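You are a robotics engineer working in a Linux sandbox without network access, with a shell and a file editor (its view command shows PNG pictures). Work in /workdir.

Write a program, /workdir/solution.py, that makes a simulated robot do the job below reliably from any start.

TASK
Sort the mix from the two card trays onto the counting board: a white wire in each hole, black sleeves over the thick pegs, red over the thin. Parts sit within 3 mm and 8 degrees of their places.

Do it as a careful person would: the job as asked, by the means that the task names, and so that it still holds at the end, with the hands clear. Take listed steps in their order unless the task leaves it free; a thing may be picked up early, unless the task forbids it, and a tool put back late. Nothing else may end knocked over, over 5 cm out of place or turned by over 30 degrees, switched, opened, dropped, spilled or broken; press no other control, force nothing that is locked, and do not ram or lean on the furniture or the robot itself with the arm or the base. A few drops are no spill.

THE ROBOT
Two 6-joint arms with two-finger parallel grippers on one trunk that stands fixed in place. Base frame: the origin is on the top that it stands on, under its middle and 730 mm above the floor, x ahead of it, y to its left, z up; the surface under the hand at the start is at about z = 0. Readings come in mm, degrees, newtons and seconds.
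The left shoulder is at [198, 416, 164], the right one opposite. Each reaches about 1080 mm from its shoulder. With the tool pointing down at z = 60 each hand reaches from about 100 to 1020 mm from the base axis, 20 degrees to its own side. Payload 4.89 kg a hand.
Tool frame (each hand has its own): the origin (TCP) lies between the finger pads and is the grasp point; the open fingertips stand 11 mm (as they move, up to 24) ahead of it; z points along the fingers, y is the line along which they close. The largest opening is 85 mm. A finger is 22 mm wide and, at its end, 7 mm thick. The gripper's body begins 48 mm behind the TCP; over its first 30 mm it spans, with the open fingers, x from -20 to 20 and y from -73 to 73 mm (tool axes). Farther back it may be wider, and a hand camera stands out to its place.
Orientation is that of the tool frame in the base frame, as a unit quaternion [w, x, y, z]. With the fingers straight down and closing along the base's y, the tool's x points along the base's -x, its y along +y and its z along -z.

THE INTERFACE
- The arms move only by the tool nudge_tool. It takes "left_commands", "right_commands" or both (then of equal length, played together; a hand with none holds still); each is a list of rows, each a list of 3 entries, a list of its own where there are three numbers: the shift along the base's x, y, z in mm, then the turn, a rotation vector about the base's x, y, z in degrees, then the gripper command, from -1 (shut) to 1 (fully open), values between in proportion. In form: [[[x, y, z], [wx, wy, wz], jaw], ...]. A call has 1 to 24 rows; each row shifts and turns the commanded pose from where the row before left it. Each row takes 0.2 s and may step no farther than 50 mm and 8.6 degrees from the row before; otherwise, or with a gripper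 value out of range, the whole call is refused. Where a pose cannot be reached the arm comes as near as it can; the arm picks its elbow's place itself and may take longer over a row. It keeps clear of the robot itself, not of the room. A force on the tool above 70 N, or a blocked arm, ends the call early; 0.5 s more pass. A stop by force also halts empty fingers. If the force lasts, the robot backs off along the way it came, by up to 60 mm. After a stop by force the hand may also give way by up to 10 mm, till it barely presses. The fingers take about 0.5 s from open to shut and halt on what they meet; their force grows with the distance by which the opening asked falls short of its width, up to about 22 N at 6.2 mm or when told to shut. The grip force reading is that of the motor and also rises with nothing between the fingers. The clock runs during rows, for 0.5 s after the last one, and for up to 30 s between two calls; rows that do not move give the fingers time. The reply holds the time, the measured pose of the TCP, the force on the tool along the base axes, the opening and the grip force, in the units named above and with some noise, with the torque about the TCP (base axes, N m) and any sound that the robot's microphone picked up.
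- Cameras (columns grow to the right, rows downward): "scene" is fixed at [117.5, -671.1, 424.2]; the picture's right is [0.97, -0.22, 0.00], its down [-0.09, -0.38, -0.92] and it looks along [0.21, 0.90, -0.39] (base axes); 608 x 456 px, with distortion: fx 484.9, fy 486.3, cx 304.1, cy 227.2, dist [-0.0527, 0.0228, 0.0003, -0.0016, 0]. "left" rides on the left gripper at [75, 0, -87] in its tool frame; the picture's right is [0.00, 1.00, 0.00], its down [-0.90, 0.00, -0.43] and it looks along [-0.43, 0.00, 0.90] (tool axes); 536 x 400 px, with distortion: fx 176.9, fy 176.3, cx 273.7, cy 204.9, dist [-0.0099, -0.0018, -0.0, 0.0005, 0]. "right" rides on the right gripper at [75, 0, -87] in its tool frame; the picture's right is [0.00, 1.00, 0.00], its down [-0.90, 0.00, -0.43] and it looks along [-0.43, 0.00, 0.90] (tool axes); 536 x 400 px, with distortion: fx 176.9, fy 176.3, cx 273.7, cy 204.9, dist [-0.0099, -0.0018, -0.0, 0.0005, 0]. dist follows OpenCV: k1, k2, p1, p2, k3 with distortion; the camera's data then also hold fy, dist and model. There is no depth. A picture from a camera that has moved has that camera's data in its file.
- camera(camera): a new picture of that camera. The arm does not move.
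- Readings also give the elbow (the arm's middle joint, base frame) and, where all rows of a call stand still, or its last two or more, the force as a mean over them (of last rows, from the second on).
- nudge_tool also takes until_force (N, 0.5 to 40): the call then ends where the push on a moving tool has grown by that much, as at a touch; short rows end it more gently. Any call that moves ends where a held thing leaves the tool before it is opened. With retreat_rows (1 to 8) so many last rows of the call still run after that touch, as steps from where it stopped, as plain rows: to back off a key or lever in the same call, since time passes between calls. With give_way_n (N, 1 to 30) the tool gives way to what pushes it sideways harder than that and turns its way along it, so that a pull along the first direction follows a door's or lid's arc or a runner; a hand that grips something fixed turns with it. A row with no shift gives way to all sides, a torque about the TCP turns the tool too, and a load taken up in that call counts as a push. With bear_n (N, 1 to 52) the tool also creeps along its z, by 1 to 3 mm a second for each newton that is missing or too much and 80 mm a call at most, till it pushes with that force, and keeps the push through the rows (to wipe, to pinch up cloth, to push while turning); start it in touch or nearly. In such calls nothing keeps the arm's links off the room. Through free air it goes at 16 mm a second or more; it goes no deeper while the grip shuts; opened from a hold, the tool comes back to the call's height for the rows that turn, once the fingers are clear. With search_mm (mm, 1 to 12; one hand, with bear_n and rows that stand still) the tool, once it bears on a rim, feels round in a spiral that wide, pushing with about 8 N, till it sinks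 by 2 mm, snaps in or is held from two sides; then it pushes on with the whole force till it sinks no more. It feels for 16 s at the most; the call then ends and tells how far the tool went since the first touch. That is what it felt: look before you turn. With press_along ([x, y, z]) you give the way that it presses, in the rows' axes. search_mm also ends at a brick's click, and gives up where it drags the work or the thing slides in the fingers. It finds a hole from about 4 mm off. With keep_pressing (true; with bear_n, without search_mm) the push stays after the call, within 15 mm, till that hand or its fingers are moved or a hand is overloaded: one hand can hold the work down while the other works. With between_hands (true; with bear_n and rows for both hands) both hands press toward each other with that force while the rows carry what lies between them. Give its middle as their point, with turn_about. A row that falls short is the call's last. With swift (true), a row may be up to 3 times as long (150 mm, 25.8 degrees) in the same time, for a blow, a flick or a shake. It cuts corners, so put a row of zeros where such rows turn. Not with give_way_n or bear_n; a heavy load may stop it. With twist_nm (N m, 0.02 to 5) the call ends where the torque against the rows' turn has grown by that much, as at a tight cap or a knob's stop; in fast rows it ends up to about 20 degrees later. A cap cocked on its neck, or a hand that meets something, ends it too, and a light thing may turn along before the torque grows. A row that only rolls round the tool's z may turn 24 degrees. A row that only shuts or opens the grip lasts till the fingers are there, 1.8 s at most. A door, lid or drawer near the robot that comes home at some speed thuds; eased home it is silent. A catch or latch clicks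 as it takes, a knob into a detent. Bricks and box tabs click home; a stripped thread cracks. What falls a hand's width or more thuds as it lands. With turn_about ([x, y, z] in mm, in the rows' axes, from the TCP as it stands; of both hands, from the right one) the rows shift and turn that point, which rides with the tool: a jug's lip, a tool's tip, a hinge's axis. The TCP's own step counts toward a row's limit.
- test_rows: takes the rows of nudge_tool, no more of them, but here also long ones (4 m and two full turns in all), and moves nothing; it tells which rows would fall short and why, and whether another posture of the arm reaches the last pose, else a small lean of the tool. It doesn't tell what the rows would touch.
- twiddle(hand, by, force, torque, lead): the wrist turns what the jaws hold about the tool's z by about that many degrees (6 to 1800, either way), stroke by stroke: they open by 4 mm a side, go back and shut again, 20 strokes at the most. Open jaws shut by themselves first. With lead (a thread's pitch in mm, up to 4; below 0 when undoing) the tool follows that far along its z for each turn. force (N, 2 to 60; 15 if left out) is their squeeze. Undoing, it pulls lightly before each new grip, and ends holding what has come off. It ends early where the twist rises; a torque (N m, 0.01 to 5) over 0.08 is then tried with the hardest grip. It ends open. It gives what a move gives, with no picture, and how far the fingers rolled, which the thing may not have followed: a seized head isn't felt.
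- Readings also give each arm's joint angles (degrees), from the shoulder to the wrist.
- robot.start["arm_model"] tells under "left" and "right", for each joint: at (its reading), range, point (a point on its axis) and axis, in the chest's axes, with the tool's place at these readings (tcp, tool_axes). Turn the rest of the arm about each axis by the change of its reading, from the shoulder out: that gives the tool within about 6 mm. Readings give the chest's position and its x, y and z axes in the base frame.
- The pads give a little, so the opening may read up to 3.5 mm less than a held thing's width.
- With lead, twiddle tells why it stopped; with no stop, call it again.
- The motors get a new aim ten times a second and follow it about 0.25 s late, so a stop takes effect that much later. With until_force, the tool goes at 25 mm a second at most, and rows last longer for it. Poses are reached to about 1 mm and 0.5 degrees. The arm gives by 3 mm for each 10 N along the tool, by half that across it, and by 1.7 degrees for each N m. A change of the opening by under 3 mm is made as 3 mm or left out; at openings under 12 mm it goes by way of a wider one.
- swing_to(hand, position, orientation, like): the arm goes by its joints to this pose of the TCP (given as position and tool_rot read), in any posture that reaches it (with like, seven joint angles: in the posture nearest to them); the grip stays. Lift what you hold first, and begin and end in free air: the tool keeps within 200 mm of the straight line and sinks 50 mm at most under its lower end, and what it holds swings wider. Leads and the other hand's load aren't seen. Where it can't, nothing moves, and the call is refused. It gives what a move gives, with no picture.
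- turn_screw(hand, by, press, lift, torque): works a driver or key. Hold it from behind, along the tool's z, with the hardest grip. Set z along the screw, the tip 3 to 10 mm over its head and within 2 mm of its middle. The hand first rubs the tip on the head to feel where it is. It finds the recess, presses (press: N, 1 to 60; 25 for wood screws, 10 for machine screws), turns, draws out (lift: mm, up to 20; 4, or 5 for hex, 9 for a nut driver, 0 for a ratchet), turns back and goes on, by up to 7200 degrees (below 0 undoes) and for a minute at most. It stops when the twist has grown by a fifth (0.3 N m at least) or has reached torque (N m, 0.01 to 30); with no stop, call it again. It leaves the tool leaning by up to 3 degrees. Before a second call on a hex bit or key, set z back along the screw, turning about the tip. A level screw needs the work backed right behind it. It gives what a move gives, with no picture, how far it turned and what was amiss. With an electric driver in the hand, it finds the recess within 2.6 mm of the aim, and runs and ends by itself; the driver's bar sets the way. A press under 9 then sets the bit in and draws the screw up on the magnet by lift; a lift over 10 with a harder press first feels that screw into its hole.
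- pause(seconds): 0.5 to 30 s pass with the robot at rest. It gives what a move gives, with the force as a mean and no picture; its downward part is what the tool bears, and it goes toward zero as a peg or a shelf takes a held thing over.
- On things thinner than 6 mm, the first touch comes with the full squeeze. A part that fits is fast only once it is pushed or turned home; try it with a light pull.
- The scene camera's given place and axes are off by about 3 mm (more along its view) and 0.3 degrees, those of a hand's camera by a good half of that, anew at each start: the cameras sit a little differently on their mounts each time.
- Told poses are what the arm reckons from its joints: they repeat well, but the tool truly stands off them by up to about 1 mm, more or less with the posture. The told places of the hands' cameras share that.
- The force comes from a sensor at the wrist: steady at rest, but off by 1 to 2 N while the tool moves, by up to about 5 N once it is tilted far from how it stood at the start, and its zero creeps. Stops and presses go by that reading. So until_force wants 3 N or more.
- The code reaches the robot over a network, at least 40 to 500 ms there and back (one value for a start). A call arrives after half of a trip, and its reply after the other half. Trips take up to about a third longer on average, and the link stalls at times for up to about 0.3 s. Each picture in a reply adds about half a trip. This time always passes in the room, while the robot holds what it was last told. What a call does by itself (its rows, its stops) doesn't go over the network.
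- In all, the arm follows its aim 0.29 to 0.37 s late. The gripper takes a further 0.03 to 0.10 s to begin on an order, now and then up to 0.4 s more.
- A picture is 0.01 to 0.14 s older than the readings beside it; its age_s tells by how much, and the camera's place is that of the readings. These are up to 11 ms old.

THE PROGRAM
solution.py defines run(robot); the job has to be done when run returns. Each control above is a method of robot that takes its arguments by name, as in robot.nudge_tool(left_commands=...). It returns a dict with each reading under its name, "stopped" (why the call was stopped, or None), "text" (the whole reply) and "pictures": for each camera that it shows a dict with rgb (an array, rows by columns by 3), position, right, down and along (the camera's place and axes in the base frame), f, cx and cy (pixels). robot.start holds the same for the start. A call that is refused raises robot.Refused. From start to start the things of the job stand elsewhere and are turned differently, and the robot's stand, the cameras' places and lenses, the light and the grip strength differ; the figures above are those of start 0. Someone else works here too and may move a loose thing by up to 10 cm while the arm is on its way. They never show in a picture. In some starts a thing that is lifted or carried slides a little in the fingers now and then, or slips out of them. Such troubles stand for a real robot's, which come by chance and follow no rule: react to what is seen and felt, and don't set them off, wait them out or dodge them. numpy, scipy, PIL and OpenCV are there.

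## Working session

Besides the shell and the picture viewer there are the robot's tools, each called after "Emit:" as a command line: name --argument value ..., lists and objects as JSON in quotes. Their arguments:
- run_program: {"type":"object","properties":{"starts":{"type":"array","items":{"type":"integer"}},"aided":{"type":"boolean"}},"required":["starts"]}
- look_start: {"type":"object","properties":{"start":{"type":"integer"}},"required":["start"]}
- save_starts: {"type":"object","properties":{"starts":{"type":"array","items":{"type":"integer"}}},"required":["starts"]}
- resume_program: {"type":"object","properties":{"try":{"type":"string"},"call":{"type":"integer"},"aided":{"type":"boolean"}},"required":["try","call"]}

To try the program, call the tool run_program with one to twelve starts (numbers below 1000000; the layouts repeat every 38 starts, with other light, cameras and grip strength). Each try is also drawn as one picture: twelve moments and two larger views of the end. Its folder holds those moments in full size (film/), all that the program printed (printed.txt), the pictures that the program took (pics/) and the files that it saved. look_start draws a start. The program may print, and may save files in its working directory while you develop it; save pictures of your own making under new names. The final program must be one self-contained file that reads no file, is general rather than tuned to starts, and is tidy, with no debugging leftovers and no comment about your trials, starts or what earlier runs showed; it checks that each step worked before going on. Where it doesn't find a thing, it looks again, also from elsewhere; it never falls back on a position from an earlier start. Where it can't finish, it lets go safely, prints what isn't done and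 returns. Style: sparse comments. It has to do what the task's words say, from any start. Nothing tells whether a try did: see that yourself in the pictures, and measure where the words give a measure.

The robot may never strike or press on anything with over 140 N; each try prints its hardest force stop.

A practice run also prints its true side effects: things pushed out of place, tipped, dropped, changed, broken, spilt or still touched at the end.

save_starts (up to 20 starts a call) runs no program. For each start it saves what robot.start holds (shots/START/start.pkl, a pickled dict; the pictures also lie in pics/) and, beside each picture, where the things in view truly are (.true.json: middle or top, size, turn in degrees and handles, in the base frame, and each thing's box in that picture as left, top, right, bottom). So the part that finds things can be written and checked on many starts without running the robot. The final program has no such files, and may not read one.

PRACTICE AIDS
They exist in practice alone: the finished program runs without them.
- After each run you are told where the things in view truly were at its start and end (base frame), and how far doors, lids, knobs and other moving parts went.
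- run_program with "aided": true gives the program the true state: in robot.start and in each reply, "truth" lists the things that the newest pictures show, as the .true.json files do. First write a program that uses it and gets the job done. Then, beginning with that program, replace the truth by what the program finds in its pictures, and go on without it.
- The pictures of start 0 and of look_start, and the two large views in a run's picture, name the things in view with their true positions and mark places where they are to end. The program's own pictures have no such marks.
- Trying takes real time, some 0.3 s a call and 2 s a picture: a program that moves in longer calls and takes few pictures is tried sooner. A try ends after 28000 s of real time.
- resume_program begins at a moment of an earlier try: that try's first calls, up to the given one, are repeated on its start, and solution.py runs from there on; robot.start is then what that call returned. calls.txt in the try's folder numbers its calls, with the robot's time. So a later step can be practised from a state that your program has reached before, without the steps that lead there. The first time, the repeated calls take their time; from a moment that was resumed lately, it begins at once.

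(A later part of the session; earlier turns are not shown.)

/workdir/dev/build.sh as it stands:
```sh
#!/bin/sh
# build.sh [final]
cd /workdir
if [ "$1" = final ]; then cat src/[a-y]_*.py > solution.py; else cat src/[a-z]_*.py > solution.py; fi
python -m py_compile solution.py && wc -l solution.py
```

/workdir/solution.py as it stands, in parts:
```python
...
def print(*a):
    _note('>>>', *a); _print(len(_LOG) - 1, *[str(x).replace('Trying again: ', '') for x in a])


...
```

```bash
cd /workdir; cat src/f_job.py
```

```text
# ---------------------------------------------------------------- finding things

STATIONS = {"left": (360, 450, 540), "right": (230, 140, 50, -40, -130)}


class Lookout:
    def __init__(self, room, hands):
        self.room, self.hands = room, hands

    def survey(self, x, height):
        """Find the board, the trays and what stands round them."""
        room, views, pairs = self.room, [], []
        for hand in self.hands:
            hand.asked = 85.0
            hand.shift(max(0.0, 400 - hand.pose.p[2]) * Z, step=45)
        for hand in self.hands:
            snaps = []
            for y in STATIONS[hand.side]:
                hand.travel(Pose(np.array([x, y, height], float), hand.home.R))
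                snaps.append(hand.snap())
            if not hand.adjust_camera(snaps):
                raise Setback("the fingertips weren't found in the pictures")
            own = [hand.develop(*snap) for snap in snaps]
            views += own
            pairs += zip(own, own[1:])
        board, share = find_board(views)
        if share < 0.4:
            raise Setback("the board wasn't found")
        room.board, room.trays = board, [tray for tray, _ in find_trays(views)[:2]]
        room.card = find_card(np.vstack([tall_points(*pair) for pair in pairs]), azimuth_of(board.R[:, 0]))
        room.map_clutter(views)
        for hand in self.hands:
            hand.grip(WIRE.opening)
        for tray in list(room.trays):
            self.scan(tray.p)
        if not all(any(np.linalg.norm(part.centre - tray.p) < 150 for part in room.loose) for tray in room.trays):
            raise Setback("a tray wasn't found")

    def look_down(self, point, height=260):
        """A picture of this point from straight above, or None if no hand gets there."""
        near = nearer_hand(self.hands, point)
        for hand in (near, near.other):
            for z, azimuth in product((height, height + 50), (0, 40, -40, 80, -80, 130, -130)):
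                pose = Pose(point * [1, 1, 0] + z * Z + 55 * heading(azimuth), leaning(azimuth, 0))
                if in_range(inverse(hand.side, pose)):
                    hand.other.go_home()
                    if self.room.gap_along(hand, [pose], 20)[0] > TRAVEL_GAP:
                        with suppress(Setback):
                            hand.travel(pose)
                            return hand.look()
        return None

    def scan(self, point, height=260):
        """Look at the bench round a point and note the trays and loose parts there."""
        room = self.room
        view = self.look_down(point, height)
        if view is None:
            return None
        self.follow_trays(view, point)
        reach = 0.65 * height
        found = [part for kind in KINDS for part in self.parts_in(view, kind, point[:2] - reach, point[:2] + reach)]
        room.loose = found + [
            old for old in room.loose
            if (np.any(abs(old.centre - point)[:2] > reach - 10) or not view.sees(old.centre[None])[0])
            and all(np.linalg.norm(old.centre - new.centre) > 12 for new in found)]
        return view

    def follow_trays(self, view, point):
        for i, known in enumerate(self.room.trays):
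            if np.linalg.norm((known.p - point)[:2]) < 180:
                tray, share = fit_tray([view], known)
                for rival, rival_share in find_trays([view]):
                    if np.linalg.norm(rival.p - known.p) < 160 and rival_share > share + 0.1:
                        tray, share = rival, rival_share
                if share > 0.4:
                    self.room.trays[i] = tray

    def parts_in(self, view, kind, low, high):
        room, eye, fits, parts = self.room, view.pose.p, [], []
        usual = (RAIL_TOP if kind is WIRE else TRAY_FLOOR) + kind.radius
        spots = spot_parts(view, kind, low, high, usual)
        if kind is not WIRE:
            upright = replace(kind, length=2 * kind.radius + 4)
            spots += [(centre, -Z) for centre, _ in spot_parts(view, upright, low, high, usual)]
        for centre, axis in spots:
            r, g, b = view.look(centre[None])[0][0]
            if kind is BLACK and b < 0.75 * r or kind is RED and g > 0.62 * r:
                continue
            part = Part(kind, centre, axis)
            for blur in (1.2, 1.2, 0.8):
                height = room.settle(kind, part.centre, part.axis).centre[2]
                centre = eye + (part.centre - eye) * (height - eye[2]) / (part.centre[2] - eye[2])
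                part, contrast, explained = fit_loose(view, room.settle(kind, centre, part.axis), [blur])
            if explained > (0.55 if kind is WIRE else 0.66) and contrast > 0.3:
                fits.append((explained - 0.05 * part.standing, part))
        for _, part in sorted(fits, key=lambda fit: -fit[0]):
            if all(np.linalg.norm(part.centre - p.centre) > kind.radius + 8 for p in parts):
                parts.append(part)
        seats = np.array([room.seated(slot).centre for slot in room.slots if slot.kind is kind])
        return [part for part in parts if np.linalg.norm(seats - part.centre, axis=1).min() > 3.5
                and not room.hides(np.linspace(part.centre, eye, 60))]

    def inspect(self):
        """Look at the board from several sides and note which places are filled."""
        room, seen = self.room, set()
        for x, y in ((-10, -60), (-10, 60), (-40, 0)):
            view = self.scan(room.board([x, y, 0]), 190)
            if view:
                board = refit_board(view, room.board)[0]
                seen |= {slot for slot in room.slots if is_seated(view, board, slot)}
        for slot in room.slots:
            slot.filled = slot in seen

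    def search(self):
        """Scan one place after another: the trays, the board, then the bench round them."""
        room = self.room
        known = [tray.p for tray in room.trays] + [room.board.p]
        for height, offset in ((230, 0), (180, 75)):
            grid = level_grid(MAP_LOW + offset, MAP_HIGH, 0, 150).reshape(-1, 3)
            away = np.linalg.norm(grid[:, None] - known, axis=2).min(1)
            for point in [*known, *grid[np.argsort(away)][np.sort(away) < 260]]:
                self.scan(point, height)
                yield True


# ---------------------------------------------------------------- choosing grasps

HOVER, FLOOR_GAP, ABOVE_MOUTH = 32.0, 0.7, 14.0
PLACING_LEANS, CARRYING_LEANS = (34, 39, 28, 22), (0, 12, -12, 25, -25)


@dataclass
class Grasp:
    hand: Hand
    part: Part
    sign: int       # which end of the part is to go down
    lean: float     # of the fingers, from square to the part
    twist: float
    hold: float     # of the pads' corner from the other end

    @property
    def axis(self):
        return self.sign * self.part.axis

    @property
    def azimuth(self):
        return azimuth_of(self.axis) * (not self.part.standing) + self.twist

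    @property
    def pitch(self):
        return self.lean + np.degrees(np.arcsin(self.axis[2]))

    def load(self, pose):
        """The part in tool axes once the fingers have shut on it at this pose."""
        centre, axis = pose.local(self.part.centre), self.axis @ pose.R
        aligned = unit(axis * [1, 0, 1])
        centre += (self.part.kind.length / 2 - self.hold) * (aligned - axis)
        return Part(self.part.kind, centre * [1, 0, 1], aligned)


class Planner:
    def __init__(self, room, hands):
        self.room, self.hands = room, hands

    def grasp_pose(self, grasp):
        part, kind, R = grasp.part, grasp.part.kind, leaning(grasp.azimuth, grasp.pitch)
        corner = (part.centre + (grasp.hold - kind.length / 2) * grasp.axis
                  + (kind.radius + 2.6) * unit(np.cross(R[:, 1], grasp.axis)))
        pose = Pose(corner - R @ PAD_CORNERS[0], R)
        return pose.moved(max(0.0, FLOOR_GAP - self.floor_gap(grasp, pose)) * Z)

    def floor_gap(self, grasp, pose):
        return pose(PAD_CORNERS)[:, 2].min() - self.room.ground(grasp.part.centre)

    def viewpoint(self, grasp):
        """The pose from which the part shows ahead of the fingers."""
        back = 0.53 * max(0.0, PLACING_LEANS[0] - grasp.pitch) * heading(grasp.azimuth)
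        return self.grasp_pose(grasp).moved(HOVER * Z + back)

    def grasp_gap(self, grasp):
        pose = self.grasp_pose(grasp)
        poses = [pose.moved(z * Z) for z in (max(0.0, 4 - self.floor_gap(grasp, pose)), 9, 18, HOVER)]
        return self.room.gap_along(grasp.hand, poses + [self.viewpoint(grasp)], grasp.part.kind.opening, grasp.part)

    def grasps(self, part, leans):
        """Ways to take a part, the best first."""
        kind, rated = part.kind, []
        if part.standing:
            ways, holds = [(1, [twist]) for twist in range(0, 360, 15)], [kind.holds[0] - 4]
        else:
            ways, holds = [(sign, (0, 8, -8, 15, -15)) for sign in (1, -1)], kind.holds
        for hand, lean, (sign, twists) in product(self.hands, leans, ways):
            if leans is CARRYING_LEANS:
                holds = [kind.length / 2 - 11 + np.clip(lean, -9, 11)]
            for twist, (rank, hold) in product(twists, enumerate(holds)):
                grasp = Grasp(hand, part, sign, lean, twist, hold)
                gap, strain = self.grasp_gap(grasp)
                if gap > 0:
                    awkward = 0.2 * (abs(lean - leans[0]) + abs(twist) * (not part.standing)) + 0.4 * rank
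                    far = hand is not nearer_hand(self.hands, part.centre)
                    rated.append((awkward + 2 * max(0, 3.5 - gap) + strain + 8 * far, grasp))
                if gap > 3.5:
                    break
        return [grasp for _, grasp in sorted(rated, key=lambda pair: pair[0])]

    def place_pose(self, board, slot, load, azimuth, height):
        """The tool pose that holds the load upright with its lower end this high over the slot."""
        lean = np.degrees(np.arctan2(load.axis[2], -load.axis[0]))
        R = leaning(azimuth_of(board.R[:, 0]) + azimuth + 180, lean - 90)
        return Pose(board(slot.at(height)) - R @ load.tip, R)

    def hover_pose(self, slot, load, azimuth):
        return self.place_pose(self.room.board, slot, load, azimuth, slot.kind.mouth + ABOVE_MOUTH + 15)

    def release_height(self, slot, load):
        """How low the load's end can go before it or the fingertips are nearly down."""
        overhang = ((PAD_CORNERS - load.tip) @ load.axis).max()
        return max(slot.kind.mouth - slot.kind.depth, (STRIP_TOP if slot.kind is WIRE else BOARD_TOP) + 3 + overhang)

    def retreat(self, pose):
        back = -unit(pose.R[:, 2] * [1, 1, 0])
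        return [pose.moved(a * back + b * Z) for a, b in ((6, 4), (18, 12), (33, 21), (48, 30))]

    def placing_gap(self, hand, slot, load, azimuth):
        heights = np.linspace(slot.kind.mouth + ABOVE_MOUTH + 15, self.release_height(slot, load), 3)
        poses = [self.place_pose(self.room.board, slot, load, azimuth, height) for height in heights]
        return self.room.gap_along(hand, poses + self.retreat(poses[-1]), slot.kind.opening, slot)

    def placing(self, hand, load, start):
        """A slot for the load and the direction from which the hand can come to it, or None."""
        room, kind = self.room, load.kind
        slots = room.vacant(kind)[::-1 if hand.side == "left" else 1]
        share = max(1, sum(p.kind is kind and nearer_hand(self.hands, p.centre) is hand for p in room.loose)
                    + (hand.load is not None))
        # Each hand fills its share of a row from the middle outward, so that it needn't reach over parts.
        for slot in sorted(slots[:share][::-1] + slots[share:], key=lambda slot: slot.misses // 2):
            rated = []
            for azimuth in range(-130, 131, 5):
                gap, strain = self.placing_gap(hand, slot, load, azimuth)
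                if gap > WORK_GAP:
                    rated.append((abs(azimuth) / 60 + max(0, 5 - gap) + strain, azimuth))
            for _, azimuth in sorted(rated)[:8:4]:
                if room.route(hand, start, self.hover_pose(slot, load, azimuth), kind.opening, load):
                    return slot, azimuth
        return None

    def can_get_to(self, grasp):
        return self.room.route(grasp.hand, grasp.hand.pose, self.viewpoint(grasp), grasp.part.kind.opening)

    def direct_grasps(self, part):
        """Grasps with which the part can go straight to its place."""
        if part.centre[2] - self.room.ground(part.centre) < 3:
            return
        for grasp in self.grasps(part, PLACING_LEANS)[:8]:
            pose = self.grasp_pose(grasp)
            if self.placing(grasp.hand, grasp.load(pose), pose.moved((HOVER + 8) * Z)) and self.can_get_to(grasp):
                yield grasp

    def transfer(self, part):
        """A grasp, and the same for a place in a tray from where the part can go straight to the board; or None."""
        room, kind = self.room, part.kind
        grasps = [] if part.standing else list(islice(filter(self.can_get_to, self.grasps(part, CARRYING_LEANS)), 4))
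        columns, yaws = ((0,), (0, 180, 25, -25, 155, -155)) if kind is WIRE else ((-62, 62), range(0, 360, 45))
        spots = [room.settle(kind, tray([x, y, 0]), tray.R @ heading(yaw))
                 for tray, x, y, yaw in product(room.trays, columns, (0, -60, 60), yaws)]
        for spot in sorted(spots, key=lambda spot: np.linalg.norm(spot.centre - part.centre)):
            if not room.misses(spot) and all(np.linalg.norm(spot.centre - p.centre) > 45 for p in room.loose):
                for grasp in grasps:
                    laid = replace(grasp, part=spot)
                    if self.grasp_gap(laid)[0] > 0:
                        if next(self.direct_grasps(spot), None):
                            return grasp, laid
                        break
        return None

    def choose(self, kind):
        """The next grasp and, if the part has to be laid elsewhere first, where."""
        busy = max(self.hands, key=lambda hand: np.linalg.norm(hand.pose.p - hand.home.p))
        misses = self.room.misses
        parts = [part for part in self.room.loose if part.kind is kind and misses(part) < 6]
        parts.sort(key=lambda part: (misses(part), nearer_hand(self.hands, part.centre) is not busy))
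        for part in parts:
            nearer_hand(self.hands, part.centre).other.go_home()
            transfer = misses(part) in (2, 4) and self.transfer(part)
            grasps = [] if transfer else list(islice(self.direct_grasps(part), 1 + misses(part)))
            if transfer or grasps:
                return transfer or (grasps[-1], None)
        for hand in self.hands:
            hand.go_home()
        return next(filter(None, map(self.transfer, parts)), None)


# ---------------------------------------------------------------- the job

HOPS = [r * heading(a) for r, step in ((2, 60), (4, 45)) for a in range(0, 360, step)]
PATIENCE = 60


class Job:
    def __init__(self, robot):
        self.room = Room()
        reading = dict(robot.start)
        self.hands = [Hand(robot, reading, self.room, side) for side in SIDES]
        self.hands[0].other, self.hands[1].other = self.hands[::-1]
        self.lookout, self.planner = Lookout(self.room, self.hands), Planner(self.room, self.hands)
        self.search, self.setbacks = self.lookout.search(), 0

    def pick(self, grasp):
        planner, hand, part, kind = self.planner, grasp.hand, grasp.part, grasp.part.kind
        hand.other.go_home()
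        hand.asked = kind.opening
        hand.travel(planner.viewpoint(grasp))
        seen, _, explained = fit_loose(hand.look(), part)
        # This low view is good across the part; along it, the one from above was better.
        along = (seen.centre - part.centre) @ part.axis
        centre = seen.centre - along * part.axis
        if explained < 0.42 or np.linalg.norm(centre - part.centre) > 8 or abs(along) > kind.length / 3:
            raise Setback(f"the {kind.name} isn't where it was")
        part.centre, part.axis = centre, seen.axis
        pose = planner.grasp_pose(grasp)
        way = line(hand.pose, pose.moved((HOVER - 6) * Z), 15)
        if planner.grasp_gap(grasp)[0] < -1 or not hand.reaches(way + line(way[-1], pose, 8)):
            raise Setback(f"no room to take the {kind.name}")
        hand.play(way)
        if hand.play(line(hand.pose, pose.moved(3 * Z), 4), guard=4):
            raise Setback("the fingers met something")
        error = 0.0
        if planner.floor_gap(grasp, pose) < 1:
            touched = hand.play(line(hand.pose, pose.moved(-4 * Z), 0.6), guard=3)
            error = planner.floor_gap(grasp, hand.pose)
            if not touched or abs(error) > 2.5:
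                raise Setback("the floor isn't where it should be")
            hand.shift(FLOOR_GAP * Z * (kind is not WIRE))
        elif hand.play(line(hand.pose, pose, 1), guard=4):
            raise Setback("the fingers met something")
        if not hand.take(kind):
            raise Setback(f"the fingers missed the {kind.name}")
        hand.load, hand.origin = grasp.load(hand.pose.moved(-error * Z)), hand.pose
        self.room.loose.remove(part)
        hand.play([hand.pose.moved(z * Z) for z in (2, 6, 14, 24, HOVER + 8)])

    def lay(self, hand, pose):
        hand.travel(pose.moved((HOVER + 8) * Z), rest=1)
        if not hand.play(line(hand.pose, pose.moved(8 * Z), 4), guard=3):
            hand.play(line(hand.pose, pose, 1), guard=3)
        hand.let_go()
        hand.shift(HOVER * Z, step=8)

    def check_load(self, hand, view):
        kind = hand.load.kind
        load = hand.holds(kind) and hand.load if kind is WIRE else gauge(view, hand.pose, hand.load)
        if not load:
            raise Setback(f"the {kind.name} isn't in the fingers as it was")
        hand.load = load

    def insert(self, hand, mouth, goal):
        """Lower the load into a hole or over a peg, following their chamfers. Tells whether it met nothing."""
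        tip, aim, hops = hand.load.tip, mouth, iter(HOPS)

        def depth():
            return mouth[2] - hand.pose(tip)[2]

        for attempt in range(14 if hand.load.kind is WIRE else 3):
            hand.trim(tip, aim)
            hand.play([], rest=3)
            unloaded = hand.force
            if not (hand.shift((depth() - 5) * Z, 0.6, guard=6) or hand.shift((depth() - goal) * Z, 1.2, guard=6)):
                return attempt == 0
            for _ in range(round(goal) + 5):
                hand.shift(-Z, rest=3)
                push = hand.force - unloaded
                if push[2] > 3.5 or depth() > goal - 0.5:
                    break
            if depth() > 0.6 * goal:
                return False
            if np.linalg.norm(push[:2]) > 0.7:
                aim = hand.pose(tip) + 0.8 * unit(push * [1, 1, 0])
            else:
                aim = mouth + next(hops)
            hand.shift((max(depth(), 0) + 3.5) * Z)
        raise Setback(f"the {hand.load.kind.name} didn't go in")

    def approach(self, hand):
        """Bring the load over a vacant place. Returns that, the hand's direction and the board as seen from there."""
        room, planner, kind = self.room, self.planner, hand.load.kind
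        for _ in range(5):
            placing = planner.placing(hand, hand.load, hand.pose)
            if placing is None:
                break
            slot, azimuth = placing
            hover = planner.hover_pose(slot, hand.load, azimuth)
            try:
                hand.travel(hover, rest=0)
                hand.play(line(hand.pose, hover.moved(-15 * Z), 5), rest=2)
            except Slip:
                if hand.holds(kind):
                    continue
                raise
            view = hand.look()
            self.check_load(hand, view)
            board, share = refit_board(view, room.board)
            if share < 0.4:
                slot.misses += 1
                raise Setback("the board isn't where it was")
            if planner.placing_gap(hand, slot, hand.load, azimuth)[0] > -1:
                return slot, azimuth, board
            hand.shift(15 * Z)
        raise Setback(f"no way to a place for the {kind.name}")

    def place(self, hand):
        planner, kind = self.planner, hand.load.kind
        slot, azimuth, board = self.approach(hand)
        slot.misses += 1
        goal = kind.mouth - planner.release_height(slot, hand.load)
        if goal < 6:
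            raise Setback(f"the {kind.name} sits badly in the fingers")
        if hand.play(line(hand.pose, planner.place_pose(board, slot, hand.load, azimuth, kind.mouth + 4), 5), 1, guard=5):
            raise Setback(f"the {kind.name} met something")
        mouth = board(slot.at(kind.mouth))
        smooth = False
        with suppress(Slip):
            smooth = self.insert(hand, mouth, goal)
        if kind is BLACK or not smooth:
            self.check_load(hand, hand.look())
        miss = hand.pose(hand.load.tip) - mouth
        if miss[2] > -3 or kind is not WIRE and np.linalg.norm(miss[:2]) > 0.4 * kind.radius + 1.5:
            raise Setback(f"the {kind.name} isn't in its place")
        hand.let_go()
        slot.filled = True
        hand.play(planner.retreat(hand.pose), rest=2)
        view = hand.look()
        if not is_seated(view, refit_board(view, board)[0], slot):
            raise Setback(f"the {kind.name} doesn't show in its place")

    def recover(self, hand, part):
        """Lay down what the hand still holds, get clear and look at how things stand."""
        where = hand.pose.p
        for _ in range(5):
            with suppress(Setback):
                if hand.load and not hand.holds(hand.load.kind):
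                    hand.load, where = None, hand.pose.p
                if hand.pose.p[2] < self.room.ground(hand.pose.p) + 50:
                    hand.shift(30 * Z, step=6)
                if hand.load:
                    self.lay(hand, hand.origin)
                break
        else:
            raise Setback(f"the {hand.side} hand is stuck")
        self.room.missed.append(replace(part))
        if part not in self.room.loose:
            self.room.loose.append(part)
        if np.linalg.norm((where - self.room.board.p)[:2]) < 180:
            self.lookout.inspect()
        elif np.linalg.norm(where - part.centre) > 100:
            self.lookout.scan(where)
        self.lookout.scan(part.centre)

    def move(self, grasp, laid):
        hand = grasp.hand
        try:
            self.pick(grasp)
            if laid:
                self.lay(hand, self.planner.grasp_pose(laid))
                self.room.loose.append(laid.part)
                self.lookout.scan(laid.part.centre)
            else:
                self.place(hand)
        except Setback as setback:
            print(f"Trying again: {setback}.")
            self.setbacks += 1
            self.recover(hand, grasp.part)

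    def fill(self, kind):
        while self.room.vacant(kind) and self.setbacks < PATIENCE:
            plan = self.planner.choose(kind)
            if plan:
                self.move(*plan)
                self.search = self.lookout.search()
            elif not next(self.search, False):
                return

    def work(self):
        for x, height in ((345, 400), (325, 430), (365, 380)):
            try:
                self.lookout.survey(x, height)
                break
            except Setback as setback:
                print(f"Looking again: {setback}.")
        if self.room.clutter is None:
            raise Setback("the work wasn't found")
        for _ in range(3):
            for kind in KINDS:
                self.fill(kind)
            self.lookout.inspect()
            if not any(map(self.room.vacant, KINDS)):
                return

    def finish(self):
        for hand in self.hands:
            with suppress(Setback):
                if hand.load:
                    hand.shift(-(hand.pose.p[2] - 10) * Z, step=4, guard=4)
                    hand.let_go()
                    hand.shift(60 * Z)
            with suppress(Setback):
                hand.go_home()
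        missing = [f"{len(slots)} x {kind.name}" for kind in KINDS if (slots := self.room.vacant(kind))]
        print(f"Not done: {', '.join(missing)} not in place." if missing else "All parts are in place.")


def run(robot):
    job = Job(robot)
    try:
        job.work()
    except Setback as setback:
        print(f"Giving up: {setback}.")
    job.finish()
```

```bash
cd /workdir; cat src/z_debug.py dev/t26.py dev/t9.py dev/t25.py dev/ed.py
```

```text
# ======== debug hooks (not in the final program)
import pickle as _pk, sys as _sys, time as _time, traceback as _tb
np.set_printoptions(precision=2, suppress=True, linewidth=220)
_LOG = []
_run = run


class _Spy:
    def __init__(s, robot):
        s.r = robot; s.start = robot.start; s.Refused = robot.Refused; s.truth = None
        s.drops = dict(w=0, b=0, r=0); s.rng = np.random.default_rng(int(robot.start['pictures']['scene']['rgb'].sum()))
        _LOG.append(('start', None, robot.start, None))

    def __getattr__(s, name):
        def call(**kw):
            f = _sys._getframe(1); st = []
            while f is not None:
                if isinstance(f.f_locals.get('self'), (Job, Lookout, Planner)): st.append((f.f_code.co_name, f.f_lineno))
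                f = f.f_back
            if GREMLIN and name == 'nudge_tool' and st and st[0][0] == 'approach':
                (key, rows), = [(k, v) for k, v in kw.items() if k.endswith('commands')]
                h = _JOB[0].hands[key[0] == 'r']
                if h.load and len(rows) > 8 and s.drops[h.load.kind.name[0]] < GREMLIN[h.load.kind.name[0]] and s.rng.random() < 0.6:
                    s.drops[h.load.kind.name[0]] += 1
                    k = s.rng.integers(1, len(rows) + 1); jaw = rows[0][2]; O = [0, 0, 0]
                    s.r.nudge_tool(**{key: rows[:k]})
                    out = dict(s.r.nudge_tool(**{key: [[O, O, -0.5]] * 3 + [[O, O, jaw]] * 2}))
                    out['stopped'] = 'the held thing left the tool' if s.rng.random() < 0.8 else None
                    if out['stopped'] is None and rows[k:]: out = s.r.nudge_tool(**{key: rows[k:]})
                    _LOG.append((name, kw, out, st)); _note('GREMLIN', h.load.kind.name, out[key[:-8] + 'position'], out['stopped'])
                    return out
            out = getattr(s.r, name)(**kw)
            _LOG.append((name, kw, out, st))
            if out.get('truth') is not None: s.truth = out['truth']
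            return out
        return call


def _note(*a):
    with open('notes.txt', 'a') as f: _print(f'[{len(_LOG) - 1} {_JOB[0].hands[0].reading["t"]:.0f}s]', *a, file=f)


import builtins as _b
_print = _b.print
def print(*a):
    _note('>>>', *a); _print(len(_LOG) - 1, *[str(x).replace('Trying again: ', '') for x in a])


_JOB = []
_VIEWS = []
_init = Job.__init__
def _init2(self, robot):
    _init(self, robot); _JOB[:] = [self]
Job.__init__ = _init2
_look = Hand.look
def _look2(self):
    v = _look(self); f = _sys._getframe(1)
    keep = {k: x for k, x in f.f_locals.items() if k in ('azimuth', 'lean')}
    if self.load: keep['load'] = (self.load.kind.name, self.load.centre.copy(), self.load.axis.copy())
    for k in ('slot', 'part'):
        x = f.f_locals.get(k)
        if isinstance(x, Part): keep[k] = (x.kind.name, x.centre.copy(), x.axis.copy())
        if isinstance(x, Slot): keep[k] = (x.kind.name, x.y)
    b = self.room.board
    _VIEWS.append(dict(call=len(_LOG) - 1, side=self.side, fn=f.f_code.co_name, line=f.f_lineno, tool=(self.pose.p, self.pose.R), mount=(self.mount.p, self.mount.R),
                       balance=self.balance, width=self.width, board=(b.p, b.R), trays=[(t.p, t.R) for t in self.room.trays], filled=[s.filled for s in self.room.slots], card=self.room.card and (self.room.card[0].p, self.room.card[0].R, self.room.card[1]), held=self.load is not None, **keep))
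    return v
Hand.look = _look2


def _truth(near):
    T = _JOB[0].hands[0].robot.truth
    if not T: return None
    t = min(T, key=lambda t: np.linalg.norm(np.array(t['centre']) - near))
    return np.array(t['centre'], float), t['tilt']


def _traced(name, report):
    cls = Job if hasattr(Job, name) else Lookout; fn = getattr(cls, name); code = fn.__code__
    def wrapped(self, *a, **k):
        box = {}
        def prof(frame, event, arg):
            if event == 'call' and frame.f_code is code and 'f' not in box: box['f'] = frame; _sys.setprofile(None)
        _sys.setprofile(prof)
        try: return fn(self, *a, **k)
        finally:
            _sys.setprofile(None)
            try: report(dict(box['f'].f_locals))
            except Exception as e: _note(name, 'report failed', repr(e))
    setattr(cls, name, wrapped)


def _r(l, *keys):
    return ' '.join(f'{k}={np.round(l[k], 2) if not isinstance(l[k], (bool, str, type(None))) else l[k]}' for k in keys if k in l)


def _pick(l):
    g = l['grasp']; h = g.hand; t = _truth(g.part.centre); d = t[0] - g.part.centre if t else 0 * Z
    _note('PICK', h.side[0], g.part.kind.name[:5], g.part.centre.round(), f'az {g.azimuth:.0f} lean {g.lean} hold {g.hold} w {h.width}/{h.reading[h.side + "_grip_force"]}', _r(l, 'explained', 'error'), f'along {d @ g.axis:.1f} side {d @ np.cross(Z, g.axis):.1f}')


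def _check(l):
    h = l['hand']; P = h.pose; ld = h.load; o = ''
    if l['kind'] is not WIRE: o = f'gauge {np.array(gauge.debug)} lean {np.degrees(np.arctan2(ld.axis[2], -ld.axis[0])):.0f}'
    if _truth(P.p):
        c, tilt = _truth(P(ld.centre)); d = P.local(c) - ld.centre
        o += f' truth-est along {d @ ld.axis:.1f} perp {d @ np.cross(Y, ld.axis):.1f} tilt {min(tilt, 180 - tilt)}'
    _note('    load', o)


def _place(l):
    o = ''
    if 'slot' in l:
        s = l['slot']; c = l['self'].room.seated(s).centre; o = f'y {s.y} '
        if 'board' in l: o += f"board {l['board'](s.at(30)) - l['self'].room.board(s.at(30))} "
        if s.filled: o += f"seat {np.round(wire_shows.debug if s.kind is WIRE else is_seated.debug, 2)} "
        if _truth(c): o += f'truth {_truth(c)[0]} tilt {_truth(c)[1]}'
    _note('  PLACE', _r(l, 'azimuth', 'share', 'miss'), o)


def _inspect(l):
    _note('INSPECT', ''.join('01'[s.filled] for s in l['self'].room.slots))


def _lay(l):
    _note('  LAY', l['pose'].p.round())


def _insert(l):
    _note('    ins', l['attempt'], _r(l, 'push'), f"depth {l['depth']():.1f}/{l['goal']:.1f}", 'end', (l['hand'].pose(l['tip']) - l['mouth'])[:2])


def _scan(l):
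    room = l['self'].room
    _note('SCAN', l['point'].round(), [sum(p.kind is k for p in room.loose) for k in KINDS], [(p.kind.name[0], *p.centre.round().astype(int).tolist(), 'up' * bool(p.standing)) for p in room.loose if np.linalg.norm((p.centre - l['point'])[:2]) < 250 and not any(np.linalg.norm(p.centre - c) < 4 for c in _SEEN)] if len(_LOG) > 40 else '')
    _SEEN.extend(p.centre.copy() for p in room.loose)
_SEEN = []


def _survey(l):
    room = l['self'].room
    _note('SURVEY', room.board.p, round(azimuth_of(room.board.R[:, 0]), 1), _r(l, 'share'), room.card and (room.card[0].p, round(azimuth_of(room.card[0].R[:, 0])), room.card[1]), [h.mount.p for h in l['self'].hands])


for _n, _f in (('pick', _pick), ('place', _place), ('scan', _scan), ('insert', _insert), ('survey', _survey), ('check_load', _check), ('inspect', _inspect), ('lay', _lay)): _traced(_n, _f)


PATIENCE = 20
GREMLIN = None


def run(robot):
    t0 = _time.time()
    try: _run(_Spy(robot))
    except Exception: print(_tb.format_exc())
    finally:
        print('real', round(_time.time() - t0), 'cpu', round(_time.process_time()))
        _pk.dump([(m, _LOG[m['call']][2]['pictures'][m['side']], _LOG[m['call']][2].get('truth')) for m in _VIEWS], open('views.pkl', 'wb'))
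        _pk.dump(([(n, kw, {k: x for k, x in o.items() if k != 'pictures'}, st) for n, kw, o, st in _LOG], _VIEWS), open('log.pkl', 'wb'))
from t25 import *
def faint_wires(view, low, high, S1=.7,K=11,WB=2,MODE=0,CL=.04,E=5):
    pad = 50
    grid = level_grid(np.subtract(low, pad), np.add(high, pad), WIRE.radius, 1.0)
    rgb, seen = view.look(grid)
    light = np.log(cv2.GaussianBlur(rgb, (0, 0), S1) + 10)
    ground = ndimage.median_filter(light, (K, K, 1))
    bare = seen & (np.ptp(ground, axis=2) < 0.16) & (ground[..., 1] > np.percentile(ground[..., 1], 90) - 0.9)
    bare = cv2.erode(np.float32(bare), np.ones((E, E)))
    d=light-ground
    fine = np.dstack([d[..., 1].clip(-CL,CL), (WB * (d[..., 2] - d[..., 0])).clip(-CL,CL)])*bare[...,None]
    best = np.zeros(np.subtract(bare.shape, 2 * pad)); azimuths = np.zeros_like(best)
    for azimuth in range(0, 180, 3):
        way = heading(azimuth)[:2]
        k = np.zeros((15, 15), np.float32)
        np.add.at(k, tuple((7 + np.outer(np.linspace(-7, 7, 50), way)).round().astype(int).T), 1 / 50)
        lines = cv2.filter2D(fine, -1, k)
        def at(along):
            i, j = (along * way).round().astype(int) + pad
            return lines[i:i + best.shape[0], j:j + best.shape[1]]
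        if MODE==0:
            lines = np.sqrt(cv2.blur((lines**2).sum(2),(3,3)).clip(0))
            inside = np.sort([at(s) for s in (-21, -7, 7, 21)],axis=0)
            score = inside[:3].mean(0)*.5+.5*inside[0] - np.maximum(at(-39), at(39))
        else:
            ins=np.array([at(s) for s in (-21, -7, 7, 21)]);m=ins.mean(0);n=np.sqrt(cv2.blur((m*m).sum(2),(3,3))+1e-8)
            pr=lambda x:cv2.blur((x*m).sum(2),(3,3))/n
            inside=np.sort([pr(x) for x in ins],axis=0)
            score = inside[:3].mean(0)*.5+.5*inside[0] - np.maximum(pr(at(-39)), pr(at(39))).clip(0)
        azimuths[score > best] = azimuth; best = np.maximum(best, score)
    found = []
    while best.max() > 0.002 and len(found) < 8:
        i, j = np.unravel_index(best.argmax(), best.shape)
        found.append((best.max(),Part(WIRE,grid[i + pad, j + pad], heading(azimuths[i, j]))))
        cv2.circle(best, (int(j), int(i)), 14, 0, -1)
    return found
if __name__=='__main__':
  DD=[final(r) for r in RUNS]
  for kw in eval(sys.argv[1]):
    P={};F=[];t0=time.time();n=0
    for V,T in DD:
        W=[(np.array(t['centre'],float),heading(t['yaw'])) for t in T if t['name'][0]=='w']
        for c,a in W:
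            if c[2]<2.5: P[tuple(c[:2])]=(0,0,0)
        for v in V:
            if v.pose.p[2]>200: continue
            room=room_of(v.meta);pt=v.tool.p-55*unit(-v.tool.R[:,0]*[1,1,0]);n+=1
            for s,p in faint_wires(v,pt[:2]-70,pt[:2]+70,**kw):
                if box_distance(room.card_boxes(),np.linspace(p.centre,v.pose.p,60)).min()<12 or room.ground(p.centre)>0: continue
                m=[(c,p.axis) for c,a in W if abs((p.centre-c)@p.axis)<30 and abs((p.centre-c)@np.cross(Z,p.axis))<6]
                if m:
                    c,a=m[0];d=p.centre-c
                    if tuple(c[:2]) in P: P[tuple(c[:2])]=max(P[tuple(c[:2])],(1000*s,d@a,d@np.cross(Z,a)))
                else: F.append((round(1000*s,1),v.run[-2:],v.meta['call'],*p.centre[:2].tolist()))
    r=np.array(sorted(P.values()));print(kw,n,round((time.time()-t0)/n,2));print(r.T.round(0));print('false',[float(f[0]) for f in sorted(F)[::-1][:16]]);print([f[1:3] for f in sorted(F)[::-1][:6]])
from lib import *
# offline reach check over all layouts
ref={'left':[(WIRE,288,544,23),(WIRE,296,480,177),(WIRE,311,416,17),(BLACK,374,426,85),(BLACK,352,556,120),(BLACK,227,503,68),(RED,239,426,133),(RED,365,493,60)],
'right':[(WIRE,311,-95,152),(WIRE,284,-220,8),(WIRE,300,-160,171),(BLACK,372,-130,43),(BLACK,220,-211,69),(BLACK,233,-144,102),(RED,248,-78,60),(RED,356,-207,128)]}
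tr0={'left':flat(298.5,479,9.7),'right':flat(300.4,-156,-11.8)}
yaw0={'left':-150,'right':7}
class Fake:
    def __init__(s,st): s.start=st
def build(s):
    st,T=load(s);job=Job(Fake(st));room=job.room
    room.board=flat(334.5,160,-45) if s%38 in (6,35) else flat(374.5,200,0);room.clutter=np.full((5,5),1e3)
    for side in SIDES:
        best=None
        ts=[t for t in T if t['name'][:5] in('black','red p','white') and (t['centre'][1]>200)==(side=='left')]
        sl=[t for t in ts if t['name'][0]!='w']
        if not sl: continue
        dy=sl[0]['yaw']-yaw0[side];R=turn(dy*Z)
        for k,x,y,a in ref[side]:
            if k.name[:3]!=sl[0]['name'][:3]: continue
            M=Pose(np.array([*sl[0]['centre'][:2],0])-R@[x,y,0],R)
            e=sum(min(np.linalg.norm(M([r[1],r[2],0])[:2]-t['centre'][:2]) for r in ref[side] if r[0].name[:3]==t['name'][:3]) for t in ts)
            if best is None or e<best[0]: best=(e,M)
        M=best[1];room.trays.append(M@tr0[side])
        for k,x,y,a in ref[side]: room.loose.append(Part(k,M([x,y,(12 if k is WIRE else 4)+k.radius]),M.R@heading(a)))
    for h in job.hands: put(h,h.home)
    return job
def put(h,p):
    h.reading[h.side+'_position']=p.p;h.reading[h.side+'_tool_rot']=np.roll(Rotation.from_matrix(p.R).as_quat(),1);h.reading[h.side+'_gripper_width']=12
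def fake_travel(h,goal,rest=0):
    r=h.room.route(h,h.pose,goal,12,h.load)
    if r is None: o.append('NOROUTE-'+sys._getframe(1).f_code.co_name)
    put(h,goal);return len(r[0]) if r else 0
Hand.travel=fake_travel
if __name__=='__main__':
  for s in eval(sys.argv[1]):
    job=build(s);room=job.room;P=job.planner;o=[];t0=time.time();verbose=len(sys.argv)>2
    for kind in KINDS:
        while room.vacant(kind):
            t1=time.time();plan=P.choose(kind)
            if plan is None: break
            g,laid=plan;h=g.hand;h.other.go_home()
            part=g.part;tag=f'{kind.name[0]}{part.centre[:2].round().astype(int).tolist()}'
            pose=P.grasp_pose(g);h.travel(P.viewpoint(g));put(h,pose.moved(40*Z));room.loose.remove(part);h.load=g.load(pose)
            if laid:
                h.travel(P.grasp_pose(laid).moved(40*Z));room.loose.append(laid.part);h.load=None
                o.append(f'{tag}{h.side[0]}{g.lean}=>{laid.part.centre[:2].round().astype(int).tolist()}({time.time()-t1:.0f}s)');continue
            pl=P.placing(h,h.load,h.pose)
            if pl is None: o.append(tag+'NOPL');h.load=None;continue
            n=h.travel(P.hover_pose(pl[0],h.load,pl[1]));pl[0].filled=True
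            put(h,P.retreat(P.place_pose(room.board,pl[0],h.load,pl[1],P.release_height(pl[0],h.load)))[-1]);h.load=None
            if verbose: o.append(f'{tag}{g.hand.side[0]}{g.lean},{g.twist}>{pl[0].y:.0f},{pl[1]}({n})')
        for part in [p for p in room.loose if p.kind is kind]:
            o.append(f'{kind.name[0]}{part.centre[:2].round().astype(int).tolist()}LEFT')
    for h in job.hands: h.go_home()
    print(s,len(room.trays),' '.join(o),round(time.time()-t0),flush=True)
from views import *
import os
def final(run):
    V=list(vs(run,lambda m:m['fn']=='look_down' and not m['held']))
    last=int([l for l in open(f'/workdir/runs/{run}/notes.txt') if 'DROP' in l][-1][1:].split()[0])
    V=[v for v in V if v.meta['call']>last];T=[]
    for v in V[::-1]:
        for t in v.truth or []:
            if t['name'][:3] in('whi','bla','red') and not any(u['name']==t['name'] and np.linalg.norm(np.subtract(u['centre'],t['centre']))<2.5 for u in T): T.append(t)
    return V,T
RUNS=[r for r in sorted(os.listdir('/workdir/runs')) if r[:3]=='028']
if __name__=='__main__':
    ims=[]
    for run in RUNS:
        V,T=final(run)
        for t in T:
            c=np.array(t['centre'],float)
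            if t['name'][0]=='w' and c[2]<2.5:
                v=min((v for v in V if v.sees(c[None])[0]),key=lambda v:np.linalg.norm(v.pose.p-c))
                im=crop(v,v.project(c),(44,44),3);cv2.putText(im,f"{run[-2:]} h{v.pose.p[2]:.0f} {c[:2]}",(50,14),0,.5,(255,0,0),1);ims.append(im)
    print(len(ims));save('a',montage(ims[:21],7))
def sub(path, old, new, count=1):
    s=open(path).read(); assert old in s, (path, old); open(path,'w').write(s.replace(old,new,count))
def between(path, a, b, new):
    s=open(path).read(); i=s.index(a); j=s.index(b,i) if b else len(s); open(path,'w').write(s[:i]+new+s[j:])
```

```bash
cd /workdir; dev/build.sh; python3 -c "
print([38*k+l for k,l in zip(range(300,312),range(12,24))])"; grep -n "GREMLIN =" solution.py
```

```text
1747 solution.py
[11412, 11451, 11490, 11529, 11568, 11607, 11646, 11685, 11724, 11763, 11802, 11841]
1737:GREMLIN = None
```

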